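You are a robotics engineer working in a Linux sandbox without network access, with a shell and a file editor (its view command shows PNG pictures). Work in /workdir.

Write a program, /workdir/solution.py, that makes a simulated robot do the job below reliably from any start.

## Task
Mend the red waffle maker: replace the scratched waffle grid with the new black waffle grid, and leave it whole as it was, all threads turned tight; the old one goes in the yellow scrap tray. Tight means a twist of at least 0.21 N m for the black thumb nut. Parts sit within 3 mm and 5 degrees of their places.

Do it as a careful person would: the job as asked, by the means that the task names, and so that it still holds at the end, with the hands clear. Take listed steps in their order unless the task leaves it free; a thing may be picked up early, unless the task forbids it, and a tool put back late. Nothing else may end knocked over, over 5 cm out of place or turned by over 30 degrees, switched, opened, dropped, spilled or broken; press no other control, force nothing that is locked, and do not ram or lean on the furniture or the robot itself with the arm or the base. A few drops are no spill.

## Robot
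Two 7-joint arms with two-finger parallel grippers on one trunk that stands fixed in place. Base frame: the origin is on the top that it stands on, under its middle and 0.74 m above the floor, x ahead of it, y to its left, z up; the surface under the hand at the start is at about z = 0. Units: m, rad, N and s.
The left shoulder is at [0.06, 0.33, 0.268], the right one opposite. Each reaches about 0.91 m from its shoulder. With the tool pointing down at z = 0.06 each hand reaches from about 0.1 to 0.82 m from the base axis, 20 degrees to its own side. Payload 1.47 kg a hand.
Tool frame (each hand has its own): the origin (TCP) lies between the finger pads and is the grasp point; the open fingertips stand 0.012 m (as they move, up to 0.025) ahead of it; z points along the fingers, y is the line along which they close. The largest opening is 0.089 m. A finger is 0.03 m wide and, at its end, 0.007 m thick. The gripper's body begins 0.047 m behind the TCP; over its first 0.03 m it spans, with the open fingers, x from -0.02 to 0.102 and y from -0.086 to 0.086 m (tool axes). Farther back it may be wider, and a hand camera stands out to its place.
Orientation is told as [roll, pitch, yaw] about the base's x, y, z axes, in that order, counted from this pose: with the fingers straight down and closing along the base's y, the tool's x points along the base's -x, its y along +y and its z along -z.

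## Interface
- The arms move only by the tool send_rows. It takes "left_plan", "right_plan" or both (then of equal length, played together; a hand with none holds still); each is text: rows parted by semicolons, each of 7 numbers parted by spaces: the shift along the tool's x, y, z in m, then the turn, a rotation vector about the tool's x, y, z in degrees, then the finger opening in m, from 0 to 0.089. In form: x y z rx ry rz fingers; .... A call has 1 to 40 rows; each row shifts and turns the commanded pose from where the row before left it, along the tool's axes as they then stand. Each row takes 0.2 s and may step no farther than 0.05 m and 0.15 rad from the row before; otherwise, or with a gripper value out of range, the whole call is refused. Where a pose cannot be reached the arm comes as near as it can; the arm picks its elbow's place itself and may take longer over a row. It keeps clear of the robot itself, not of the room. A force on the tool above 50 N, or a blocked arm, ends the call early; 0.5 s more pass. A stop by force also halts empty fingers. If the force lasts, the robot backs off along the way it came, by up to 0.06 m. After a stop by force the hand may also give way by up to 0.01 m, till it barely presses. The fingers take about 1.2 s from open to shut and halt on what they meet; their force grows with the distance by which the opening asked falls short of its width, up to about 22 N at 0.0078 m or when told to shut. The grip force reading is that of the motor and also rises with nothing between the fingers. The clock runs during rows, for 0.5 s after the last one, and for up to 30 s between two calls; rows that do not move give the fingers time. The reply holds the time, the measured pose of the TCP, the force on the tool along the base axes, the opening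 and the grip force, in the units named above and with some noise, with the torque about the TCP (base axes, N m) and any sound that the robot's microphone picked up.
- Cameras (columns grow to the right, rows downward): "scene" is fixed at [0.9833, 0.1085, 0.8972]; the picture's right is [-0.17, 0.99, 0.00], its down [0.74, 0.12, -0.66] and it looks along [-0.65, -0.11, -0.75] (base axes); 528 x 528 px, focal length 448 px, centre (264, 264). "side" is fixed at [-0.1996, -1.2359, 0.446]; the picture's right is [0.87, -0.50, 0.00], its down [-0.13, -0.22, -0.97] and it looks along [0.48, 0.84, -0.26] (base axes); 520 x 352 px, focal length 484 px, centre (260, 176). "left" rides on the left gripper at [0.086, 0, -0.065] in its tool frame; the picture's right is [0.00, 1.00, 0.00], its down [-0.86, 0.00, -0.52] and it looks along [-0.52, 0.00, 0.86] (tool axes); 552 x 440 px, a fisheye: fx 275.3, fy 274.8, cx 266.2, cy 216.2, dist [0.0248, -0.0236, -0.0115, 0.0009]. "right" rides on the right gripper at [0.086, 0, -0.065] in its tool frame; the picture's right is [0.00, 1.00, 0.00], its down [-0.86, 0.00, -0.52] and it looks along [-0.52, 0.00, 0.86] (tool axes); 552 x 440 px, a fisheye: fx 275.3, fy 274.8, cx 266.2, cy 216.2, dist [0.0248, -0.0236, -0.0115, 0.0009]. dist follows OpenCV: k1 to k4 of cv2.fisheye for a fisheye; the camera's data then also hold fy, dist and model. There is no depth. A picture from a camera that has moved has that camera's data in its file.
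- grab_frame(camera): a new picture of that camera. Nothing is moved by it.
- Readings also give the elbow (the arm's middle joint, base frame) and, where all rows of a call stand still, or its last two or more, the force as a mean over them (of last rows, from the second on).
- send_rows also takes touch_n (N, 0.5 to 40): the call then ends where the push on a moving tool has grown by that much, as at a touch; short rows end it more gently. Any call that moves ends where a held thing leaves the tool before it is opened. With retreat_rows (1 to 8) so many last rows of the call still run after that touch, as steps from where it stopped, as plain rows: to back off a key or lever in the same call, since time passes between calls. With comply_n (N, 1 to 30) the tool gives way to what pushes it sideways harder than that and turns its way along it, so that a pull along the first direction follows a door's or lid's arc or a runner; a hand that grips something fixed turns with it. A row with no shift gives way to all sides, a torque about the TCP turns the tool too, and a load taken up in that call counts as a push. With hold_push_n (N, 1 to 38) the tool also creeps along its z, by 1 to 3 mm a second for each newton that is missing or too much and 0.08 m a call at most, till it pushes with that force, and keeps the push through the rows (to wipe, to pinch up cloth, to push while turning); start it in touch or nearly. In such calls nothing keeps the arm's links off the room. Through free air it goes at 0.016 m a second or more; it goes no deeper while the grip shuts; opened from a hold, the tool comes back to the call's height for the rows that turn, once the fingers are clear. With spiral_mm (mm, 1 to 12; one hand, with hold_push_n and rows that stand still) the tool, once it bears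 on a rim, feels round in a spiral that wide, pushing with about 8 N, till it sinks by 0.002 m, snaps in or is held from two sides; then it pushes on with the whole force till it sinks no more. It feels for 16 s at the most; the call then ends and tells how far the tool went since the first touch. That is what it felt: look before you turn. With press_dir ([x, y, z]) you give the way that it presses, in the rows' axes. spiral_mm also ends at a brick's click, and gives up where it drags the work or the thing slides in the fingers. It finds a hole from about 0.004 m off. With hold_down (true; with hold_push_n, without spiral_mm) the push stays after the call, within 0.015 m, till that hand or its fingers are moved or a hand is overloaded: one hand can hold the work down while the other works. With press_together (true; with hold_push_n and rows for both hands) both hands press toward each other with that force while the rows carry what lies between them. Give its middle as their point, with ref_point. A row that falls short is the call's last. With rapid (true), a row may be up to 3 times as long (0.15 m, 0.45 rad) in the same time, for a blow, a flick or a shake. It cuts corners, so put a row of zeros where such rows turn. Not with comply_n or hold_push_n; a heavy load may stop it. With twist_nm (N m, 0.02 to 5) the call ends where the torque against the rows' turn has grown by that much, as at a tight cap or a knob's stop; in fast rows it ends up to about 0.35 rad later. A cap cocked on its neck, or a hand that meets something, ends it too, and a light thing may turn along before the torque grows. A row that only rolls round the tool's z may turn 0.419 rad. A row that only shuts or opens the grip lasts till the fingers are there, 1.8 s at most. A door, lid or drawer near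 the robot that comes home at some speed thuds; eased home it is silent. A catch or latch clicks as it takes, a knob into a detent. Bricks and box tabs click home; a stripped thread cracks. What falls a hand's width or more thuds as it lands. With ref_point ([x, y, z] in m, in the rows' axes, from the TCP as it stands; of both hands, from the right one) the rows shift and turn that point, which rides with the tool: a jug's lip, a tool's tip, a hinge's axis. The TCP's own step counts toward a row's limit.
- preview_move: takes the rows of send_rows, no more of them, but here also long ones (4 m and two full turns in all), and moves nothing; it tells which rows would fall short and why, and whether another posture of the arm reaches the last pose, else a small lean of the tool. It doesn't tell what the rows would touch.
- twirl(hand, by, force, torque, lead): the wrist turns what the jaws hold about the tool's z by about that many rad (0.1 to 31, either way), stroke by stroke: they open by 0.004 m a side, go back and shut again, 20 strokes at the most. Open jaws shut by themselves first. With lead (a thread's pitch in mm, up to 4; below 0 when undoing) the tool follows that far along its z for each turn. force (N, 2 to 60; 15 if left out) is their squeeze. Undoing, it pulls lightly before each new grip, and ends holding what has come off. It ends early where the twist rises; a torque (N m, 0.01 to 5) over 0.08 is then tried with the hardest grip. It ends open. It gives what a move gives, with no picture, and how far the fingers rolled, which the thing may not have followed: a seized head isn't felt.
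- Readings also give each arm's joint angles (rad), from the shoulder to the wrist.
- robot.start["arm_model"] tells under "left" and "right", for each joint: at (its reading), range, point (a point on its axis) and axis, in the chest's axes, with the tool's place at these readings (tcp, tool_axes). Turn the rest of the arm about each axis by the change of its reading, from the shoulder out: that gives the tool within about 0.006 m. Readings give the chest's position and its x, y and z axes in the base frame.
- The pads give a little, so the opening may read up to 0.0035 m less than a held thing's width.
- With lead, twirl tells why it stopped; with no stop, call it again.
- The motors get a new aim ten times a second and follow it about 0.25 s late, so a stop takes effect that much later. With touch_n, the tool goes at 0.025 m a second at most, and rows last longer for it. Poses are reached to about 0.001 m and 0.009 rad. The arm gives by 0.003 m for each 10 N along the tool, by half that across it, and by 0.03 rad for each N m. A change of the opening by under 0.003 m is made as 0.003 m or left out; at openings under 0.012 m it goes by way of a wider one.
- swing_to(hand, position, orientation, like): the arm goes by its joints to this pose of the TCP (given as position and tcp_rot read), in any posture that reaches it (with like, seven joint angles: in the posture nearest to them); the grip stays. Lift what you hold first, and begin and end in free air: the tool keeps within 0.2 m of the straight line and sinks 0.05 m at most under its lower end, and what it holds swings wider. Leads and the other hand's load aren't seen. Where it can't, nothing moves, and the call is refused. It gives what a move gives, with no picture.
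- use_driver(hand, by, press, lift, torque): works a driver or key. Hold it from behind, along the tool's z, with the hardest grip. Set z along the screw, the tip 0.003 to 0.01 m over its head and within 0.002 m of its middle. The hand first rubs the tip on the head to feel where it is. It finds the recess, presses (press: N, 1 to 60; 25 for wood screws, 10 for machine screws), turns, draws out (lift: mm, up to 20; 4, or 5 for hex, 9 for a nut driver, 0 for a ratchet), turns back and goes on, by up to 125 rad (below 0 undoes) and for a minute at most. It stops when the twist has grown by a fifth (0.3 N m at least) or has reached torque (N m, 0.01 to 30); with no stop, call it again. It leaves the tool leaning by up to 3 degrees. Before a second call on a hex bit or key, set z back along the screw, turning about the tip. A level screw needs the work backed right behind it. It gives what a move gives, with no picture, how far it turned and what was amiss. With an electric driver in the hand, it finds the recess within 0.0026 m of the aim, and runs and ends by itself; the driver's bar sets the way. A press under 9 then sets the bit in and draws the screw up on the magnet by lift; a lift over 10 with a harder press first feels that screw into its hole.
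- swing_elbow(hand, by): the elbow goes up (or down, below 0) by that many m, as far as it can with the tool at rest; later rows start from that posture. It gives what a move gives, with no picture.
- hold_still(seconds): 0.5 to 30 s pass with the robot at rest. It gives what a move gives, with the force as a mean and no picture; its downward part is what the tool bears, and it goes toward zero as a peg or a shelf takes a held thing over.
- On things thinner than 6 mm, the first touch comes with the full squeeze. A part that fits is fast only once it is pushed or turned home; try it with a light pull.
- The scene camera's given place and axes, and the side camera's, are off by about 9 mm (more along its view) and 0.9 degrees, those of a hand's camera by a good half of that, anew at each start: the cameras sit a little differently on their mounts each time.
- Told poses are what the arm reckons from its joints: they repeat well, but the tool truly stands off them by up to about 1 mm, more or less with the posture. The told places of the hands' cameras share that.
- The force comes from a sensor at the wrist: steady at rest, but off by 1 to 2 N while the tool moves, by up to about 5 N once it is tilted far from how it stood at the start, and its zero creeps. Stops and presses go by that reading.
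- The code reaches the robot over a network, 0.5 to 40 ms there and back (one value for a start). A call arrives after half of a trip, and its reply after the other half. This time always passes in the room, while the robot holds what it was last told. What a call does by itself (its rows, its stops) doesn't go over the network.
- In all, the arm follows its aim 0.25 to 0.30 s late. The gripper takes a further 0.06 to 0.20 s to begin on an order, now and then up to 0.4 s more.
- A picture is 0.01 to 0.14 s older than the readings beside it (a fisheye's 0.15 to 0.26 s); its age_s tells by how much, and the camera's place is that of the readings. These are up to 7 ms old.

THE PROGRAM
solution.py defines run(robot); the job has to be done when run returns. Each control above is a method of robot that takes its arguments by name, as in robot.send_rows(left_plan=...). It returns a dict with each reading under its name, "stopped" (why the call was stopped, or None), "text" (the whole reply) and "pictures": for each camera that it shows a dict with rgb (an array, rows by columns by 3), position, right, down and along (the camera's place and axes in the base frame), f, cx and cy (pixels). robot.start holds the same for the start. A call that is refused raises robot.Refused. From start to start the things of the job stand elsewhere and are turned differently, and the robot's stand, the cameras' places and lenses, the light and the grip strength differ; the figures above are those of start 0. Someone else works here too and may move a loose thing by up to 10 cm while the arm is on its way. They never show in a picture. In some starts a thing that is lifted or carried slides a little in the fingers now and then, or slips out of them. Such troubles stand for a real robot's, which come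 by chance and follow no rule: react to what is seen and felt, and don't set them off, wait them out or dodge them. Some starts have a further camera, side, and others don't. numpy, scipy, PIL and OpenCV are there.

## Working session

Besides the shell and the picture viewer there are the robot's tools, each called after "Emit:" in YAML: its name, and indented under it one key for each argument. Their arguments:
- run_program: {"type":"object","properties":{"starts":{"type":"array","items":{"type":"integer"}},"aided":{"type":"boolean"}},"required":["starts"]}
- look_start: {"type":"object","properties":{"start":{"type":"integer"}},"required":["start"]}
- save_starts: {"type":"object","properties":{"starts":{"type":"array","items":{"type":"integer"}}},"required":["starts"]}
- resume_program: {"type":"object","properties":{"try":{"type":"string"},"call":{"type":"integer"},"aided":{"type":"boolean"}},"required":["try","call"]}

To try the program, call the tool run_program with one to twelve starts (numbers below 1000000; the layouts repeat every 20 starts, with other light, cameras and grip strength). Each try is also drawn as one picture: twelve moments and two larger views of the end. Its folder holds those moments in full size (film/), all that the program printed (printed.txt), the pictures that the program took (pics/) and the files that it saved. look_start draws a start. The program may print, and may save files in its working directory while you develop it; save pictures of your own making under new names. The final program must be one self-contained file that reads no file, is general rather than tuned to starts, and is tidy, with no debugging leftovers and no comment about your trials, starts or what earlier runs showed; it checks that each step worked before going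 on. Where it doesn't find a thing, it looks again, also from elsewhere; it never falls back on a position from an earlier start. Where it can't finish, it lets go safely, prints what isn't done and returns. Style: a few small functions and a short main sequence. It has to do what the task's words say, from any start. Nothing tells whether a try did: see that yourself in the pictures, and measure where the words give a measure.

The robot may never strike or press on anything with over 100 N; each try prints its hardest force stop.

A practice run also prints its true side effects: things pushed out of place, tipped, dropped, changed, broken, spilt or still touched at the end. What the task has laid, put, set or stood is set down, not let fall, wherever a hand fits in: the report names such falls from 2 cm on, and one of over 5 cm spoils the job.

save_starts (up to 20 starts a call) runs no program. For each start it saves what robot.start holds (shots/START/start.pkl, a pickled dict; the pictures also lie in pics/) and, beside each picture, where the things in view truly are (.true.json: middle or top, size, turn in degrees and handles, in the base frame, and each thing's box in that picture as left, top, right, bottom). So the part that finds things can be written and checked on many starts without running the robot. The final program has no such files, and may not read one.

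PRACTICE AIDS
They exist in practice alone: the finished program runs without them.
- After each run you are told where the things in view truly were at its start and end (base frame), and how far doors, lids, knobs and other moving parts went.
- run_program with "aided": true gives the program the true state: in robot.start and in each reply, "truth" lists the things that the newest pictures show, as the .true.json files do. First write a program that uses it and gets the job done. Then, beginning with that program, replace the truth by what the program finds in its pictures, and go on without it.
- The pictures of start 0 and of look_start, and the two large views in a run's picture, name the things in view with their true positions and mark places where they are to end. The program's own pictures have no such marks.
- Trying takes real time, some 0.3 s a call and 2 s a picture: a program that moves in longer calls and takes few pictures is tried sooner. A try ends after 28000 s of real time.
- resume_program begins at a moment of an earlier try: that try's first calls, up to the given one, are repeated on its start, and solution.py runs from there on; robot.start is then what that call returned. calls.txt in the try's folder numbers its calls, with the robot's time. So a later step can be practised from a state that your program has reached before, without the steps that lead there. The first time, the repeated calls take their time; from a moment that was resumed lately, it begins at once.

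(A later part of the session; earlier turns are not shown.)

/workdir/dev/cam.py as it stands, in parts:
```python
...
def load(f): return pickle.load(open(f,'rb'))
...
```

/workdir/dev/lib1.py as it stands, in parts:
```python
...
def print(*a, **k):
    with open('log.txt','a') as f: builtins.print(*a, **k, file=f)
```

```bash
cd /workdir && cat dev/cam.py dev/mont.py dev/pr.sh summ.py; ls runs; ls runs/011_start1 | head -100
```

```text
import numpy as np, cv2, pickle
def load(f): return pickle.load(open(f,'rb'))
def project(pc, P):
    d = np.asarray(P,float) - pc['position']
    x, y, z = d @ pc['right'], d @ pc['down'], d @ pc['along']
    if pc.get('model') == 'fisheye':
        r = np.hypot(x, y) + 1e-12; th = np.arctan2(r, z); k = pc['dist']; t2 = th*th
        s = th*(1+t2*(k[0]+t2*(k[1]+t2*(k[2]+t2*k[3]))))/r
    else: s = 1/z
    return np.stack([pc['cx']+pc['f']*x*s, pc['cy']+pc.get('fy',pc['f'])*y*s], -1)
def rect(pc, c, z, half, res, yaw=0):
    hx,hy=(half,half) if np.isscalar(half) else half
    a = np.arange(hx, -hx-1e-9, -res); b=np.arange(hy,-hy-1e-9,-res)
    X, Y = np.meshgrid(a, b, indexing='ij')
    co,si=np.cos(yaw),np.sin(yaw)
    uv = project(pc, np.stack([c[0]+co*X-si*Y, c[1]+si*X+co*Y, X*0+z], -1)).astype(np.float32)
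    return cv2.remap(np.ascontiguousarray(pc['rgb'][...,::-1]), uv[...,0], uv[...,1], cv2.INTER_CUBIC)
def gridded(im,res,step=0.01,g=0.7):
    im=(255*(im/255.)**g).astype(np.uint8); h,w=im.shape[:2]
    n=step/res
    for i in range(-40,41):
        for j in range(-40,41):
            cv2.circle(im,(int(round((w-1)/2+i*n)),int(round((h-1)/2+j*n))),1,(0,0,255) if i%5==0 or j%5==0 else (0,255,0),-1)
    return im
import sys, pickle, numpy as np, cv2
out, cols, sc = sys.argv[1], int(sys.argv[2]), float(sys.argv[3])
ims=[]
for f in sys.argv[4:]:
    if f.endswith('.pkl'): im=pickle.load(open(f,'rb'))['rgb'][...,::-1]
    else: im=cv2.imread(f)
    if im.shape[:2]==(440,552): im=im[::-1,::-1]
    im=(255*(im/255.)**0.75).astype(np.uint8)
    im=cv2.resize(im,None,fx=sc,fy=sc,interpolation=cv2.INTER_CUBIC if sc>1 else cv2.INTER_AREA)
    cv2.putText(im,'/'.join(f.split('/')[1:]),(3,14),0,0.45,(0,255,255),1)
    ims.append(im)
h=max(i.shape[0] for i in ims); w=max(i.shape[1] for i in ims)
W=np.zeros((h*((len(ims)+cols-1)//cols),w*cols,3),np.uint8)
for k,i in enumerate(ims): W[h*(k//cols):h*(k//cols)+i.shape[0],w*(k%cols):w*(k%cols)+i.shape[1]]=i
cv2.imwrite(out,W)
D=${1:-$(ls -d runs/*/ | tail -1)}; echo $D; grep -v '>> .\{1,2\}stopped in row' $D/log.txt | sed -e 's/the force on the tool changed.*got/TOUCH/' | cut -c1-330
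import json,glob,pickle
for s in range(20):
    th={}
    for f in glob.glob(f'shots/{s}/pics/*.true.json'):
        for t in json.load(open(f))['things']:
            k=(t['name'],tuple(t.get('centre',t.get('top'))))
            th[k]=t
    d=pickle.load(open(f'shots/{s}/start.pkl','rb'))
    print('==',s,list(d['pictures']),d['left_position'],d['right_position'],d['chest position'],d['left_tcp_rot'],d['right_tcp_rot'])
    for k in sorted(th):
        t=th[k]
        if t['name']=='scrap': continue
        print('  ',t['name'],t.get('centre'),t.get('size'),t.get('yaw'),t.get('foot_top_z'),t.get('now',''),t.get('pivot',''))
002_start0
003_start0
004_start0
005_start0
006_start0
007_start0
008_start0
009_start0
010_start0
011_start1
011_start14
011_start15
011_start2
011_start3
011_start5
011_start7
011_start8
calls.txt
film
film.png
log.txt
p001_left_wide.pkl
p002_right_wide.pkl
p003_right_cal.pkl
p004_right_cal.pkl
p005_right_cal.pkl
p006_right_cal.pkl
p007_right_cal.pkl
p008_left_cal.pkl
p009_left_cal.pkl
p010_left_cal.pkl
p011_left_cal.pkl
p012_left_cal.pkl
p013_left_nut.pkl
p014_left_nutoff.pkl
p015_left_nutheld.pkl
p016_left_nutheld.pkl
p017_left_nutdown.pkl
p018_right_nut.pkl
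p019_right_nutoff.pkl
p020_right_nutheld.pkl
p021_right_nutheld.pkl
p022_right_nutdown.pkl
p023_left_ring.pkl
p024_left_ringgrip.pkl
p025_left_ringheld.pkl
p026_left_ringheld.pkl
p027_left_ringheld.pkl
p028_right_tray.pkl
p029_right_old.pkl
p030_right_gridnear.pkl
p031_right_gridgrip.pkl
p032_right_gridheld.pkl
p033_right_gridheld.pkl
p034_right_gridheld.pkl
p035_right_trayheld.pkl
p036_right_gridheld.pkl
p037_right_trayfull.pkl
p038_left_bare.pkl
p039_left_grid.pkl
p040_left_grid.pkl
p041_left_gridnear.pkl
p042_left_gridgrip.pkl
p043_left_gridheld.pkl
p044_left_gridheld.pkl
p045_left_gridheld.pkl
p046_left_over.pkl
p047_left_stuck.pkl
p048_left_seated.pkl
p049_left_newin.pkl
p050_left_ringtable.pkl
p051_left_ringnear.pkl
p052_left_ringgrip.pkl
p053_left_ringheld.pkl
p054_left_ringheld.pkl
p055_left_over.pkl
p056_left_seated.pkl
p057_left_ringin.pkl
p058_left_nutdown.pkl
p059_left_nutgrip.pkl
p060_left_nutheld.pkl
p061_left_nutheld.pkl
p062_left_nuton.pkl
p063_left_tight.pkl
p064_right_nutdown.pkl
p065_right_nutgrip.pkl
p066_right_nutheld.pkl
p067_right_nutheld.pkl
p068_right_nuton.pkl
p069_right_tight.pkl
p070_right_end.pkl
pics
printed.txt
solution.py
```

```bash
cd /workdir && for s in 1 2 3 5 7 8 14 15; do echo == $s; grep -E "HELD|SEATED|MOVED|FAIL|SHORT" runs/011_start$s/log.txt | cut -c1-150; done | head -330
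```

```text
== 1
HELD t=223 nutoff [ 0.   0.  29.4] 58.3 1 0.028
HELD t=231 nutheld [-0.1 -0.1 29.8] 58.0 0 0.028
HELD t=232 nutheld [ 0.   0.4 29.9] 58.0 0 0.028
HELD t=429 nutoff [ 0.8  0.3 27.9] -61.2 0 0.028
HELD t=432 nutheld [ 0.  -0.1 28. ] -61.0 0 0.028
HELD t=434 nutheld [ 0.4 -0.2 28.8] -61.0 0 0.028
HELD t=454 ringgrip [ -0.1 -89.5  20.3] 0.3 0 0.0052
HELD t=459 ringheld [  0.5 -89.3  23. ] 0.3 0 0.0052
HELD t=464 ringheld [ -0.  -89.6  22.7] 0.3 2 0.0052
HELD t=468 ringheld [ -0.3 -90.1  22.6] 0.3 2 0.0052
HELD t=492 gridgrip [-0.2  0.4 24.7] -89.9 0 0.022
HELD t=495 gridheld [-0.5 -0.6 24.3] -89.9 0 0.022
HELD t=496 gridheld [-0.5  0.4 24.6] -89.9 0 0.022
HELD t=500 gridheld [-0.5 -0.2 24.5] -90.0 0 0.022
HELD t=501 gridheld [ 0.5  0.2 24.7] -90.0 0 0.022
SHORT left [0.365 0.    0.2  ] 0 [0.3614 0.0002 0.1986] [ 0.572 -0.04   0.257  2.171  0.007  1.014 -2.32 ]
HELD t=530 gridgrip [-0.4 -0.1 24.4] -89.8 0 0.022
HELD t=532 gridheld [-0.4 -0.7 24.2] -89.8 0 0.022
HELD t=534 gridheld [ 0.1 -0.1 29.5] 89.2 0 0.0216
HELD t=538 gridheld [ 0.1  0.2 28.8] -90.0 0 0.0216
HELD t=539 over [-0.6 -0.3 28.4] -90.0 0 0.0216
HELD t=562 seated [ 0.3 -0.2 27.8] -86.2 0 0.0216
SEATED black waffle grid 0
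SHORT left [0.365 0.    0.2  ] 0 [0.3642 0.0001 0.1963] [ 0.822 -0.035  0.002  2.175  0.005  1.002 -2.325]
HELD t=580 ringgrip [  0.1 -90.   19.6] -0.1 0 0.0052
HELD t=582 ringheld [  0.2 -89.5  21.4] -0.1 1 0.0052
HELD t=589 ringheld [  0.  -89.3  21.6] -0.0 1 0.0052
HELD t=590 over [  0.  -89.1  22.5] 0.0 0 0.0052
HELD t=596 seated [  0.5 -89.4  22. ] -0.1 0 0.0052
SEATED batter drip ring 0
HELD t=610 nutgrip [ 0.  -0.1 27.1] 58.0 0 0.028
HELD t=611 nutheld [ 0.3 -0.2 27. ] 58.0 0 0.028
HELD t=613 nutheld [ 0.5  0.  27.1] 58.0 0 0.028
HELD t=633 nuton [ 0.5 -0.5 26.7] 57.8 0 0.028
HELD t=809 nutgrip [ 1.3  0.3 28.6] -61.0 0 0.028
HELD t=810 nutheld [ 1.4 -0.4 28.3] -61.0 0 0.028
HELD t=812 nutheld [ 1.3 -0.3 28.4] -61.0 0 0.028
HELD t=832 nuton [ 1.5 -0.1 27.7] -62.2 0 0.028
== 2
HELD t=231 nutoff [ 0.2 -0.2 27.6] 59.2 1 0.0281
HELD t=238 nutheld [-0.3 -0.1 27.5] 60.0 1 0.0281
HELD t=240 nutheld [ 0.5  0.2 27.8] 60.0 1 0.0281
HELD t=432 nutoff [ 0.2  0.2 26.7] -61.5 1 0.0281
HELD t=435 nutheld [ 0.6 -0.3 27.5] -61.0 1 0.0281
HELD t=437 nutheld [ 0.2 -0.9 27.3] -61.0 1 0.0281
HELD t=456 ringgrip [ -0.1 -89.4  22.1] -0.0 0 0.0051
HELD t=461 ringheld [  0.5 -89.2  24.2] -0.0 0 0.0051
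HELD t=465 ringheld [ -0.3 -88.9  24.8] -0.0 2 0.0051
HELD t=470 ringheld [ -0.4 -89.3  25.1] -0.0 2 0.0051
HELD t=493 gridgrip [-0.   0.3 24.2] -90.0 0 0.0219
HELD t=495 gridheld [-0.3  0.9 24.5] -90.0 0 0.0219
HELD t=496 gridheld [-0.2  0.6 24.5] -90.0 0 0.0219
HELD t=500 gridheld [-0.1  0.4 24.5] -90.0 0 0.0219
HELD t=502 gridheld [-0.3  0.2 24.9] -90.0 0 0.0219
HELD t=530 gridgrip [-0.2  0.2 24.6] -89.9 0 0.0219
HELD t=533 gridheld [ 0.1  0.1 24.1] -89.9 0 0.0219
HELD t=534 gridheld [-0.1  0.1 24.4] -89.9 0 0.0219
HELD t=538 gridheld [-0.2 -0.2 25.2] -90.0 0 0.0219
HELD t=540 over [ 0.5 -0.2 24.2] -90.0 0 0.0219
HELD t=546 seated [-0.2  0.1 24.8] 89.9 0 0.0219
SEATED black waffle grid 0
HELD t=563 ringgrip [  78.6 -125.    17.2] 0.2 0 0.0
FAIL RuntimeError('dropped batter drip ring') Traceback (most recent call last):
== 3
HELD t=221 nutoff [-0.8  0.7 28.4] 57.7 1 0.0281
HELD t=228 nutheld [ 0.6 -1.3 27.9] 58.0 1 0.0281
HELD t=230 nutheld [ 0.7 -0.6 28. ] 58.0 1 0.0281
HELD t=423 nutoff [ 0.3 -0.1 26.5] -61.4 1 0.0281
HELD t=427 nutheld [ 0.1  0.5 27.4] -61.0 0 0.0281
HELD t=429 nutheld [ 0.6 -0.3 26.5] -61.0 0 0.0281
SHORT left [ 0.2745 -0.05    0.16  ] 90 [ 0.2731 -0.0523  0.1631] [ 0.469 -0.037  0.592  2.274  0.021  0.888 -0.529]
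HELD t=448 ringgrip [  0.3 -89.6  20.7] 0.2 0 0.0051
HELD t=453 ringheld [  0.4 -89.7  22.7] 0.2 0 0.0051
HELD t=458 ringheld [  0.7 -90.1  23.5] 0.2 1 0.0051
HELD t=462 ringheld [  0.3 -90.5  23.8] 0.2 2 0.0051
HELD t=485 gridgrip [ 0.3 -0.4 24.3] -90.0 0 0.0218
HELD t=487 gridheld [ 0.2  0.3 24. ] -90.0 0 0.0218
HELD t=488 gridheld [ 0.1 -0.5 24.8] -90.0 0 0.0218
HELD t=492 gridheld [ 0.  -0.5 24.3] -90.0 0 0.0218
HELD t=494 gridheld [ 0.8 -0.  24.9] -90.0 0 0.0218
HELD t=521 gridgrip [-0.4 -1.  24. ] -89.7 0 0.0218
HELD t=523 gridheld [-0.2 -0.8 23.7] -89.7 0 0.0218
HELD t=525 gridheld [-0.5 -0.3 23.5] -89.7 0 0.0218
HELD t=529 gridheld [-1.2 -0.4 24.3] -89.0 0 0.0218
HELD t=530 over [-0.6 -0.3 24.2] -89.0 0 0.0218
HELD t=536 seated [-0.2 -0.3 23.8] -89.2 0 0.0218
SEATED black waffle grid 0
HELD t=554 ringgrip [ -0.2 -90.   19.5] -0.1 0 0.0051
HELD t=556 ringheld [  0.1 -90.   21.6] -0.1 1 0.0051
HELD t=562 ringheld [  0.3 -89.6  21.5] 0.0 1 0.0051
HELD t=564 over [  0.9 -89.8  21.5] 0.0 0 0.0051
HELD t=570 seated [  0.9 -89.7  21.7] 0.2 0 0.0051
SEATED batter drip ring 0
HELD t=583 nutgrip [-0.4 -0.7 27.9] 57.0 0 0.0281
HELD t=584 nutheld [-0.5 -0.4 28. ] 57.0 0 0.0281
HELD t=586 nutheld [-0.4 -0.4 27.8] 57.0 0 0.0281
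HELD t=606 nuton [ 0.1 -1.  26.9] 56.6 0 0.0281
HELD t=778 nutgrip [-0.1  0.4 27.5] -61.0 0 0.0281
HELD t=780 nutheld [ 0.5  0.6 27. ] -61.0 0 0.0281
HELD t=781 nutheld [-0.1  0.5 27.9] -61.0 0 0.0281
HELD t=795 nuton [ 0.2 -0.3 27.3] -61.0 1 0.0281
== 5
HELD t=224 nutoff [-0.2  0.1 28.3] 56.1 1 0.028
HELD t=231 nutheld [-0.1 -0.  28.1] 56.0 1 0.028
HELD t=233 nutheld [-0.9  0.  28.3] 56.0 1 0.028
HELD t=427 nutoff [ 0.3 -0.2 28.7] -63.2 1 0.028
HELD t=431 nutheld [-0.3 -0.4 28.5] -63.0 1 0.028
HELD t=433 nutheld [-0.3 -0.3 27.9] -63.0 1 0.028
SHORT left [ 0.2745 -0.1     0.16  ] 90 [ 0.276  -0.1009  0.1625] [-1.374 -0.143  2.459  2.105  0.113  0.925 -0.546]
HELD t=453 ringgrip [  0.2 -89.3  21.4] -0.1 0 0.0052
HELD t=458 ringheld [  0.3 -89.2  23.6] -0.1 0 0.0052
HELD t=462 ringheld [ -0.1 -89.8  24.5] -0.1 2 0.0052
HELD t=467 ringheld [  0.3 -89.6  24.6] -0.1 2 0.0052
HELD t=490 gridgrip [-0.5  0.2 25. ] 89.8 0 0.0216
HELD t=493 gridheld [-1.  -0.2 25.5] 89.8 0 0.0216
HELD t=495 gridheld [-0.9 -0.5 24.9] 89.8 0 0.0216
HELD t=499 gridheld [-1.  -0.3 24.8] 89.0 1 0.0216
HELD t=500 gridheld [-0.7  0.6 24.5] 90.0 0 0.0216
HELD t=532 gridgrip [ 0.7 -0.5 24.4] -89.9 0 0.022
HELD t=534 gridheld [ 0.7  0.1 24.7] -89.9 0 0.022
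HELD t=536 gridheld [ 1.4 -0.6 24.2] -89.9 0 0.022
HELD t=541 gridheld [ 0.6  0.1 24.9] -90.0 0 0.022
HELD t=543 over [ 1.3  0.7 24.2] -90.0 0 0.022
HELD t=549 seated [ 0.7  0.3 24.5] 89.7 0 0.022
SEATED black waffle grid 0
HELD t=566 ringgrip [ -0.1 -89.6  19.7] -0.0 0 0.0052
HELD t=568 ringheld [ -0.6 -89.7  21.7] -0.0 1 0.0052
SHORT left [0.295 0.18  0.16 ] 90.0116696150523 [0.3126 0.1799 0.1594] [-0.398 -0.829  0.883  2.697  0.674  1.147 -1.599]
HELD t=574 ringheld [-278.8 -177.5  152.2] -1.0 0 0.0
FAIL RuntimeError('dropped batter drip ring') Traceback (most recent call last):
== 7
HELD t=227 nutoff [ 0.2 -1.2 26.7] 57.9 2 0.028
HELD t=233 nutheld [ 0.1  0.7 26.8] 58.0 1 0.028
HELD t=234 nutheld [-0.5  1.1 26.9] 58.0 1 0.028
HELD t=432 nutoff [-0.4 -0.2 27.9] -63.5 1 0.028
HELD t=436 nutheld [-0.1  0.4 28.1] -63.0 1 0.028
HELD t=438 nutheld [-0.3  0.3 28.4] -63.0 1 0.028
HELD t=457 ringgrip [  0.8 -88.4  21.3] -0.3 0 0.0053
HELD t=462 ringheld [  0.1 -88.4  24.2] -0.3 0 0.0053
HELD t=466 ringheld [  0.2 -88.4  24.6] -0.3 2 0.0053
HELD t=471 ringheld [ -0.  -88.6  24.8] -0.3 2 0.0053
HELD t=496 gridgrip [-0.3  0.2 24.7] -90.0 0 0.022
HELD t=498 gridheld [-1.2  0.1 24.8] -90.0 0 0.022
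HELD t=499 gridheld [-0.9 -0.6 24.1] -90.0 0 0.022
SHORT right [ 0.181 -0.557  0.16 ] -184.0 [ 0.2706 -0.3506  0.1604] [ 0.564 -1.138 -0.628  2.922 -0.586  1.318 -1.649]
HELD t=501 gridheld [21.7 28.3 72.4] -73.2 9 0.0
FAIL RuntimeError('dropped scratched waffle grid') Traceback (most recent call last):
== 8
HELD t=246 nutoff [ 0.4  0.6 26.3] -58.3 2 0.0281
HELD t=251 nutheld [ 0.3 -0.4 26.4] -58.0 2 0.0281
HELD t=253 nutheld [ 0.  -0.3 27.2] -58.0 2 0.0281
HELD t=442 nutoff [ 0.5  0.5 27.1] -62.1 0 0.0281
HELD t=446 nutheld [ 0.8  0.1 27.7] -61.0 1 0.0281
HELD t=447 nutheld [ 0.  -0.2 27.6] -61.0 1 0.0281
HELD t=460 ringgrip [ 0.6 89.6 22. ] 0.3 0 0.0052
HELD t=464 ringheld [-0.1 89.1 25. ] 0.3 0 0.0052
HELD t=469 ringheld [ 0.8 88.9 24.3] 0.3 2 0.0052
HELD t=473 ringheld [ 0.5 88.7 25. ] 0.3 2 0.0052
HELD t=496 gridgrip [ 0.4 -0.1 24.9] -90.0 0 0.022
HELD t=499 gridheld [-0.2  0.2 25. ] -90.0 0 0.0216
HELD t=500 gridheld [ 0.1  0.3 25.4] -90.0 0 0.0216
HELD t=505 gridheld [ 0.4 -0.7 24.5] -90.0 0 0.0216
HELD t=506 gridheld [-0.  -0.2 24.6] 90.0 0 0.0216
HELD t=534 gridgrip [-0.3  0.1 24.9] 89.8 0 0.022
HELD t=536 gridheld [ 0.3  0.2 24.7] 89.8 0 0.022
HELD t=538 gridheld [ 0.1  0.2 24.4] 89.8 0 0.022
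HELD t=543 gridheld [-0.3  0.7 24.4] -90.0 0 0.022
HELD t=545 over [ 0.2  0.3 24.7] -90.0 0 0.022
HELD t=551 seated [ 0.2  0.7 24.7] -89.9 0 0.022
SEATED black waffle grid 0
HELD t=568 ringgrip [ 0.2 89.4 20.6] 0.0 0 0.0052
HELD t=570 ringheld [-0.1 89.5 23.2] 0.0 1 0.0052
HELD t=576 ringheld [-0.2 89.  22.7] 0.0 1 0.0052
HELD t=577 over [-0.1 89.6 23.7] 0.0 0 0.0052
HELD t=583 seated [ 0.6 89.4 22.9] 0.2 1 0.0052
SEATED batter drip ring 0
HELD t=597 nutgrip [ 0.1 -0.1 27. ] -58.0 0 0.0281
HELD t=598 nutheld [ 0.  -0.2 27. ] -58.0 0 0.0281
HELD t=600 nutheld [ 0.7 -0.5 26.6] -58.0 0 0.0281
HELD t=608 nuton [ 0.2 -0.3 27.6] -57.3 0 0.0281
HELD t=769 nutgrip [ 0.1  0.2 28. ] -61.0 0 0.0281
HELD t=770 nutheld [-0.1  0.  27.2] -61.0 0 0.0281
HELD t=772 nutheld [-0.1 -0.2 27.9] -61.0 0 0.0281
HELD t=784 nuton [ 0.3  0.1 27.1] -62.3 0 0.0281
== 14
HELD t=222 nutoff [-0.3  0.3 28.4] 58.8 1 0.028
HELD t=230 nutheld [ 0.3  0.  27.9] 59.0 0 0.028
HELD t=232 nutheld [-0.4 -0.3 28. ] 59.0 0 0.028
HELD t=428 nutoff [ 0.4  0.1 26.1] -65.4 1 0.0276
HELD t=434 nutheld [ 0.4  0.2 26.2] -72.0 1 0.0272
HELD t=435 nutheld [ 0.4 -0.1 25.4] -73.0 1 0.0272
SHORT right [ 0.25 -0.58  0.28] -90 [ 0.2659 -0.293   0.2349] [-1.838  1.417  2.475  2.693 -0.674  1.761 -0.548]
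HELD t=454 ringgrip [ -0.4 -89.5  20.7] 0.5 0 0.0052
HELD t=459 ringheld [  0.3 -88.9  23.4] 0.5 1 0.0052
HELD t=464 ringheld [ -0.4 -89.7  22.7] 0.5 2 0.0052
HELD t=468 ringheld [  0.2 -89.4  22.9] 0.5 2 0.0052
HELD t=491 gridgrip [-0.  -0.4 24.4] -89.9 0 0.022
HELD t=494 gridheld [-0.1  0.3 24.1] -89.9 0 0.022
HELD t=495 gridheld [ 0.7 -0.1 24.3] -89.9 1 0.022
HELD t=499 gridheld [ 0.2  0.4 24.1] -90.0 1 0.022
HELD t=500 gridheld [ 0.3 -0.6 24.2] -90.0 1 0.022
HELD t=529 gridgrip [ 0.5  0.2 24.3] -89.6 0 0.022
HELD t=531 gridheld [ 0.9 -0.5 24.2] -89.6 0 0.022
HELD t=533 gridheld [ 0.5 -0.6 23.8] -89.6 1 0.022
HELD t=536 gridheld [-0.   0.1 24.2] -89.0 0 0.022
HELD t=538 over [ 0.2 -0.2 24.2] -89.0 0 0.022
HELD t=544 seated [ 0.1  0.1 24.4] -89.1 0 0.022
SEATED black waffle grid 0
HELD t=562 ringgrip [  0.2 -89.   20.2] 0.1 0 0.0052
HELD t=564 ringheld [  0.1 -89.5  22.1] -0.9 1 0.0052
HELD t=571 ringheld [  0.3 -90.   22.2] -1.0 1 0.0052
HELD t=572 over [  0.5 -89.3  22.2] -1.0 0 0.0052
HELD t=578 seated [ -0.3 -89.6  22.3] -0.8 0 0.0052
SEATED batter drip ring 0
HELD t=592 nutgrip [ 0.9  0.4 27.1] 59.0 0 0.028
HELD t=593 nutheld [ 0.7  0.3 26.9] 59.0 0 0.028
HELD t=595 nutheld [ 0.8  0.1 27.1] 59.0 0 0.028
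HELD t=611 nuton [ 0.8  0.4 26.8] 59.4 0 0.028
HELD t=789 nutgrip [ 0.7  0.6 28.2] -73.0 0 0.0272
HELD t=790 nutheld [-0.2 -0.2 28.3] -73.0 0 0.0272
HELD t=792 nutheld [ 0.6 -0.1 27.8] -73.0 0 0.0272
HELD t=801 nuton [ 0.7  0.2 28.7] -74.0 0 0.0272
== 15
HELD t=279 nutoff [-0.4 -0.2 35.1] 45.8 1 0.0272
HELD t=283 nutheld [ 0.9 -0.6 34.6] 45.0 1 0.0272
HELD t=285 nutheld [ 0.2  0.1 35.4] 45.0 1 0.0272
HELD t=477 nutoff [ 0.2  0.4 28. ] 56.6 0 0.0281
HELD t=483 nutheld [-0.5 -0.5 27.4] 57.0 0 0.0281
HELD t=485 nutheld [-1.  -0.4 27.7] 57.0 0 0.0281
HELD t=498 ringgrip [  0.1 -89.1  21.7] -0.2 0 0.0052
HELD t=502 ringheld [ -0.1 -89.1  24.3] -0.2 0 0.0052
HELD t=507 ringheld [  0.2 -89.2  24.4] -0.2 2 0.0052
HELD t=511 ringheld [  0.1 -89.2  24.4] -0.2 2 0.0052
HELD t=534 gridgrip [-0.2 -1.2 24.6] 89.9 0 0.0216
HELD t=536 gridheld [-0.2 -0.3 24.3] 89.9 0 0.0216
HELD t=538 gridheld [-0.2 -0.2 25.1] 89.9 0 0.0216
HELD t=542 gridheld [ 0.6  0.5 24.8] -90.0 0 0.0216
HELD t=543 gridheld [ 1.1  0.4 25. ] -90.0 0 0.0216
HELD t=574 gridgrip [-0.3  0.3 24.6] -89.9 0 0.022
HELD t=576 gridheld [ 0.3  0.4 25.1] -89.9 0 0.022
HELD t=578 gridheld [-0.2 -0.2 24.5] -89.9 0 0.022
HELD t=584 gridheld [ 0.3  0.3 24.3] -90.0 0 0.022
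HELD t=585 over [ 0.   0.1 25.1] -90.0 0 0.022
HELD t=591 seated [ 0.3  0.5 24.7] -89.9 0 0.022
SEATED black waffle grid 0
HELD t=609 ringgrip [ -0.1 -89.7  20.1] -0.1 0 0.0052
HELD t=611 ringheld [ -0.4 -89.6  22.2] -0.1 1 0.0052
HELD t=618 ringheld [ -0.5 -89.1  22.8] -0.0 1 0.0052
HELD t=619 over [ -0.2 -89.7  23.1] -0.0 0 0.0052
HELD t=624 seated [ -0.3 -89.2  22.8] -0.0 0 0.0052
SEATED batter drip ring 0
HELD t=644 nutgrip [-0.6  0.6 26.2] 45.0 0 0.0268
HELD t=645 nutheld [-0.1  0.6 26.3] 45.0 0 0.0268
HELD t=647 nutheld [-0.7  0.1 25.9] 45.0 0 0.0268
HELD t=655 nuton [-0.3  0.4 26.5] 44.7 0 0.0268
HELD t=868 nutgrip [-0.6 -0.1 27.3] 57.0 0 0.0281
HELD t=869 nutheld [-0.2  0.  27.2] 57.0 0 0.0281
HELD t=871 nutheld [-0.2  0.1 27. ] 57.0 0 0.0281
HELD t=884 nuton [ 2.1 -0.3 26.8] 50.7 9 0.0276
```

View /workdir/runs/011_start7/film.png

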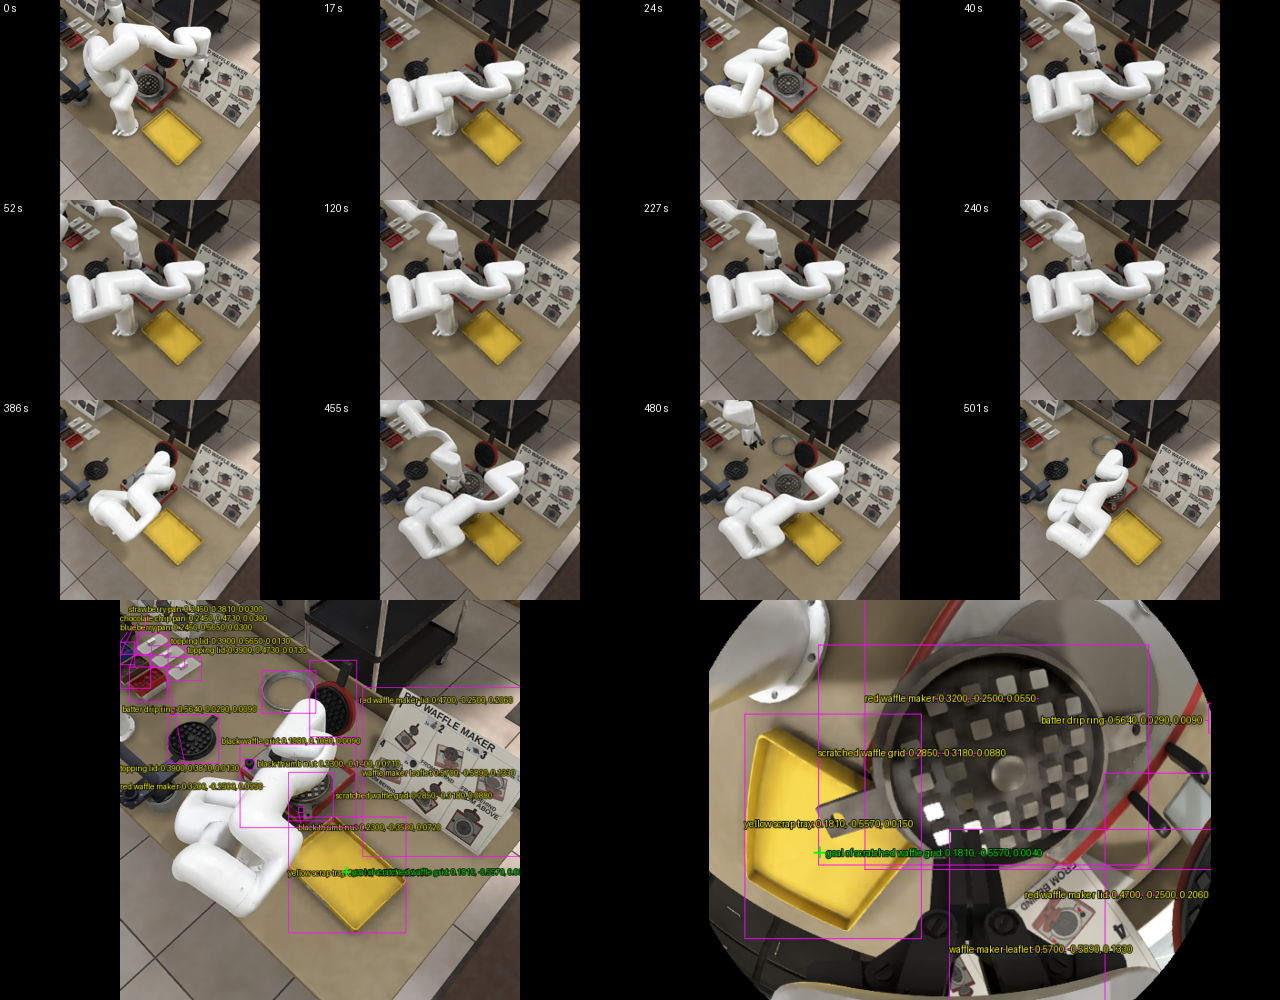

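```bash
cd /workdir && python dev/mont.py tmp/m.png 5 0.6 $(for s in $(seq 0 19); do echo shots/$s/pics/000_right.png; done); python - <<'E'
import pickle,numpy as np
d=pickle.load(open('shots/0/start.pkl','rb'))
for j in d['arm_model']['left'].items(): print(j)
for s in range(20):
    d=pickle.load(open(f'shots/{s}/start.pkl','rb')); print(s,d['chest position'],d['left_position'],d['right_position'],d['left_tcp_rot'],d['right_tcp_rot'], d['arm_model']['right']['joints'][0]['point'] if 'joints' in d['arm_model']['right'] else '')
E
```

```text
('at', [1.45421, -0.68801, -0.82606, 2.11988, -0.4866, 1.53432, -2.36527])
('range', [[-3.05433, 3.05433], [-2.02458, 2.05949], [-3.05433, 3.05433], [-0.05236, 3.15905], [-3.05433, 3.05433], [-1.65806, 3.10669], [-3.05433, 3.05433]])
('point', [[0.06, 0.33, 0.0], [0.06, 0.33, 0.0], [0.0383, 0.5148, 0.2264], [0.0799, 0.492, 0.249], [0.3514, 0.2764, 0.3051], [0.3514, 0.2764, 0.3051], [0.4057, 0.2232, 0.2082]])
('axis', [[0.0, 0.0, -1.0], [0.9932, 0.1164, 0.0], [0.0739, -0.6307, -0.7725], [0.6071, 0.643, -0.4669], [-0.7135, 0.6997, 0.036], [0.7002, 0.7139, 0.0005], [-0.0006, -0.0001, 1.0]])
('slides', [False, False, False, False, False, False, False])
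('tcp', [0.4058, 0.2232, 0.0584])
('tool_axes', [[-1.0, -0.0007, -0.0006], [-0.0007, 1.0, 0.0001], [0.0006, 0.0001, -1.0]])
0 [0.0001, 0.0003, 0.2679] [0.4056, 0.2233, 0.3262] [0.4404, -0.1421, 0.2958] [0.0, 0.0, 0.0] [0.0, 0.0, 0.0] 
1 [-0.0001, -0.0, 0.2678] [0.3599, 0.1545, 0.3692] [0.4112, -0.213, 0.2851] [0.0, 0.0, 0.0] [0.0, -0.002, 0.0] 
2 [0.0001, -0.0, 0.2679] [0.3701, 0.1273, 0.3819] [0.4342, -0.1611, 0.2893] [0.0, 0.0, 0.0] [-0.002, -0.002, -0.002] 
3 [0.0, 0.0, 0.2681] [0.3738, 0.1156, 0.343] [0.345, -0.1846, 0.3498] [0.002, 0.002, 0.0] [0.0, 0.0, 0.0] 
4 [0.0001, 0.0001, 0.268] [0.3164, 0.2305, 0.3783] [0.3691, -0.1314, 0.3647] [0.0, 0.0, 0.0] [0.0, 0.0, 0.0] 
5 [0.0001, -0.0003, 0.268] [0.389, 0.0447, 0.3074] [0.4529, -0.4355, 0.3238] [0.0, 0.0, 0.0] [0.0, 0.0, 0.0] 
6 [0.0, 0.0001, 0.268] [0.3905, -0.0325, 0.303] [0.3176, -0.4231, 0.3749] [0.0, 0.0, 0.0] [0.0, 0.0, -0.002] 
7 [-0.0, -0.0, 0.2681] [0.318, -0.0449, 0.3841] [0.4207, -0.4829, 0.2755] [0.0, -0.002, 0.001] [0.0, 0.0, 0.0] 
8 [-0.0001, -0.0001, 0.2679] [0.3864, -0.0616, 0.3132] [0.3649, -0.5117, 0.3294] [0.0, 0.002, 0.0] [0.0, 0.0, -0.002] 
9 [-0.0001, -0.0001, 0.2681] [0.3669, 0.1366, 0.319] [0.4209, -0.1923, 0.2858] [-0.002, 0.0, 0.002] [0.0, 0.0, 0.0] 
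10 [-0.0001, -0.0001, 0.268] [0.4104, 0.2144, 0.2762] [0.3674, -0.1354, 0.332] [0.0, -0.002, 0.0] [0.0, 0.0, 0.0] 
11 [-0.0, 0.0002, 0.268] [0.3768, 0.1081, 0.3648] [0.3194, -0.2268, 0.3812] [0.0, 0.0, 0.0] [-0.002, 0.0, 0.0] 
12 [0.0001, -0.0002, 0.268] [0.3638, 0.1431, 0.3356] [0.4132, -0.2082, 0.3038] [-0.002, 0.002, 0.002] [0.0, -0.002, 0.0] 
13 [0.0, -0.0, 0.268] [0.3793, 0.0968, 0.3719] [0.3138, -0.2335, 0.3832] [0.0, 0.0, 0.0] [-0.005, 0.0, 0.004] 
14 [-0.0, 0.0, 0.268] [0.415, 0.2045, 0.2832] [0.4938, -0.0888, 0.3585] [0.0, 0.0, 0.0] [0.0, 0.0, 0.0] 
15 [0.0, 0.0002, 0.2679] [0.3424, 0.1903, 0.337] [0.3829, -0.0827, 0.3747] [0.0, 0.0, 0.0] [-0.002, -0.003, 0.0] 
16 [-0.0001, 0.0, 0.268] [0.4297, 0.1715, 0.2851] [0.3652, -0.1415, 0.3107] [-0.002, 0.0, 0.002] [0.0, 0.0, 0.002] 
17 [0.0001, -0.0, 0.2681] [0.462, 0.0244, 0.344] [0.4479, -0.4392, 0.3441] [0.0, 0.0, 0.0] [0.0, 0.0, 0.0] 
18 [0.0, -0.0001, 0.2679] [0.3761, 0.1088, 0.2962] [0.3392, -0.1957, 0.3723] [0.0, 0.0, 0.0] [0.0, 0.0, 0.0] 
19 [0.0002, -0.0, 0.268] [0.3666, 0.1363, 0.3204] [0.4153, -0.2043, 0.3096] [0.002, 0.0, 0.0] [0.0, -0.002, 0.0] 
```

View /workdir/tmp/m.png

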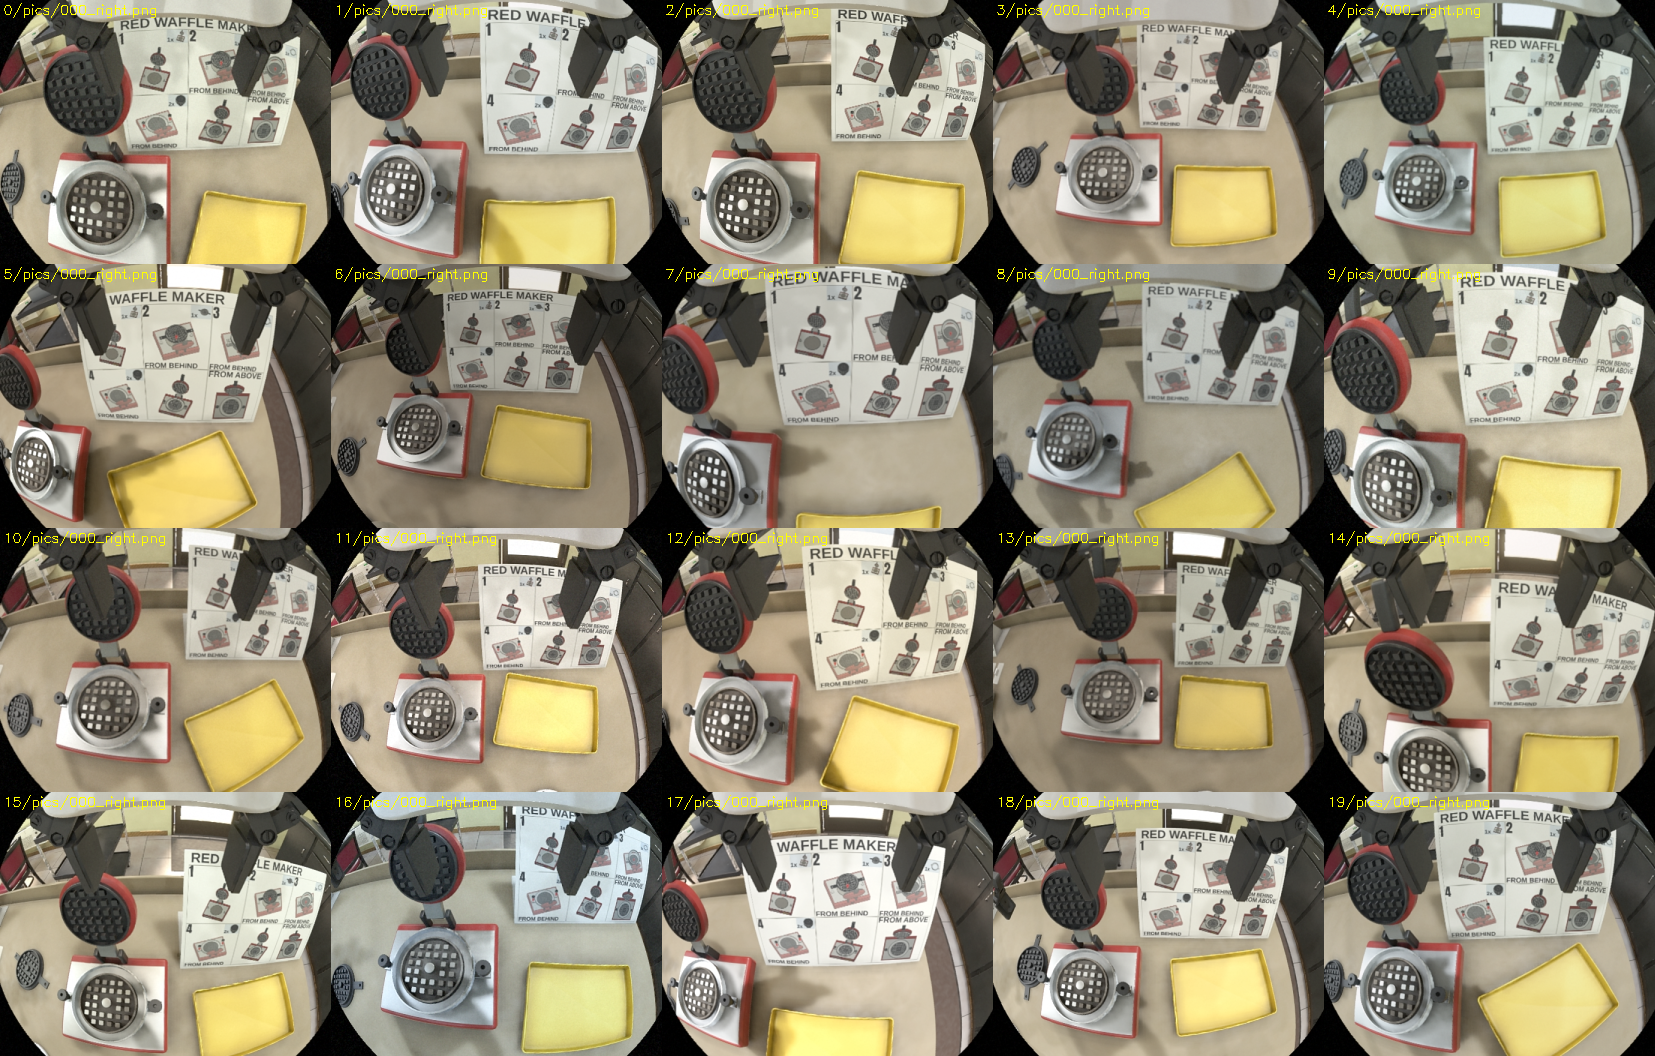

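```bash
cd /workdir && D=runs/011_start8; ls $D | tr '\n' ' '; python dev/mont.py tmp/m.png 4 0.85 $D/p00[3-7]*.pkl $D/p013* $D/p016* $D/p017* $D/p023* $D/p038* $D/p040* $D/p041* $D/p046* $D/*ringtable* $D/*ringnear* $D/p054*
```

```text
calls.txt film film.png log.txt p001_left_wide.pkl p002_right_wide.pkl p003_right_cal.pkl p004_right_cal.pkl p005_right_cal.pkl p006_right_cal.pkl p007_right_cal.pkl p008_left_cal.pkl p009_left_cal.pkl p010_left_cal.pkl p011_left_cal.pkl p012_left_cal.pkl p013_right_nut.pkl p014_right_nutoff.pkl p015_right_nutheld.pkl p016_right_nutheld.pkl p017_right_nutdown.pkl p018_right_nut.pkl p019_right_nutoff.pkl p020_right_nutheld.pkl p021_right_nutheld.pkl p022_right_nutdown.pkl p023_right_ring.pkl p024_right_ringgrip.pkl p025_right_ringheld.pkl p026_right_ringheld.pkl p027_right_ringheld.pkl p028_right_tray.pkl p029_right_old.pkl p030_right_gridnear.pkl p031_right_gridgrip.pkl p032_right_gridheld.pkl p033_right_gridheld.pkl p034_right_gridheld.pkl p035_right_trayheld.pkl p036_right_gridheld.pkl p037_right_trayfull.pkl p038_right_bare.pkl p039_right_grid.pkl p040_right_grid.pkl p041_right_gridnear.pkl p042_right_gridgrip.pkl p043_right_gridheld.pkl p044_right_gridheld.pkl p045_right_gridheld.pkl p046_right_over.pkl p047_right_seated.pkl p048_right_newin.pkl p049_right_ringtable.pkl p050_right_ringnear.pkl p051_right_ringgrip.pkl p052_right_ringheld.pkl p053_right_ringheld.pkl p054_right_over.pkl p055_right_seated.pkl p056_right_ringin.pkl p057_right_nutdown.pkl p058_right_nutgrip.pkl p059_right_nutheld.pkl p060_right_nutheld.pkl p061_right_nuton.pkl p062_right_tight.pkl p063_right_nutdown.pkl p064_right_nutgrip.pkl p065_right_nutheld.pkl p066_right_nutheld.pkl p067_right_nuton.pkl p068_right_tight.pkl p069_right_end.pkl pics printed.txt solution.py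 
```

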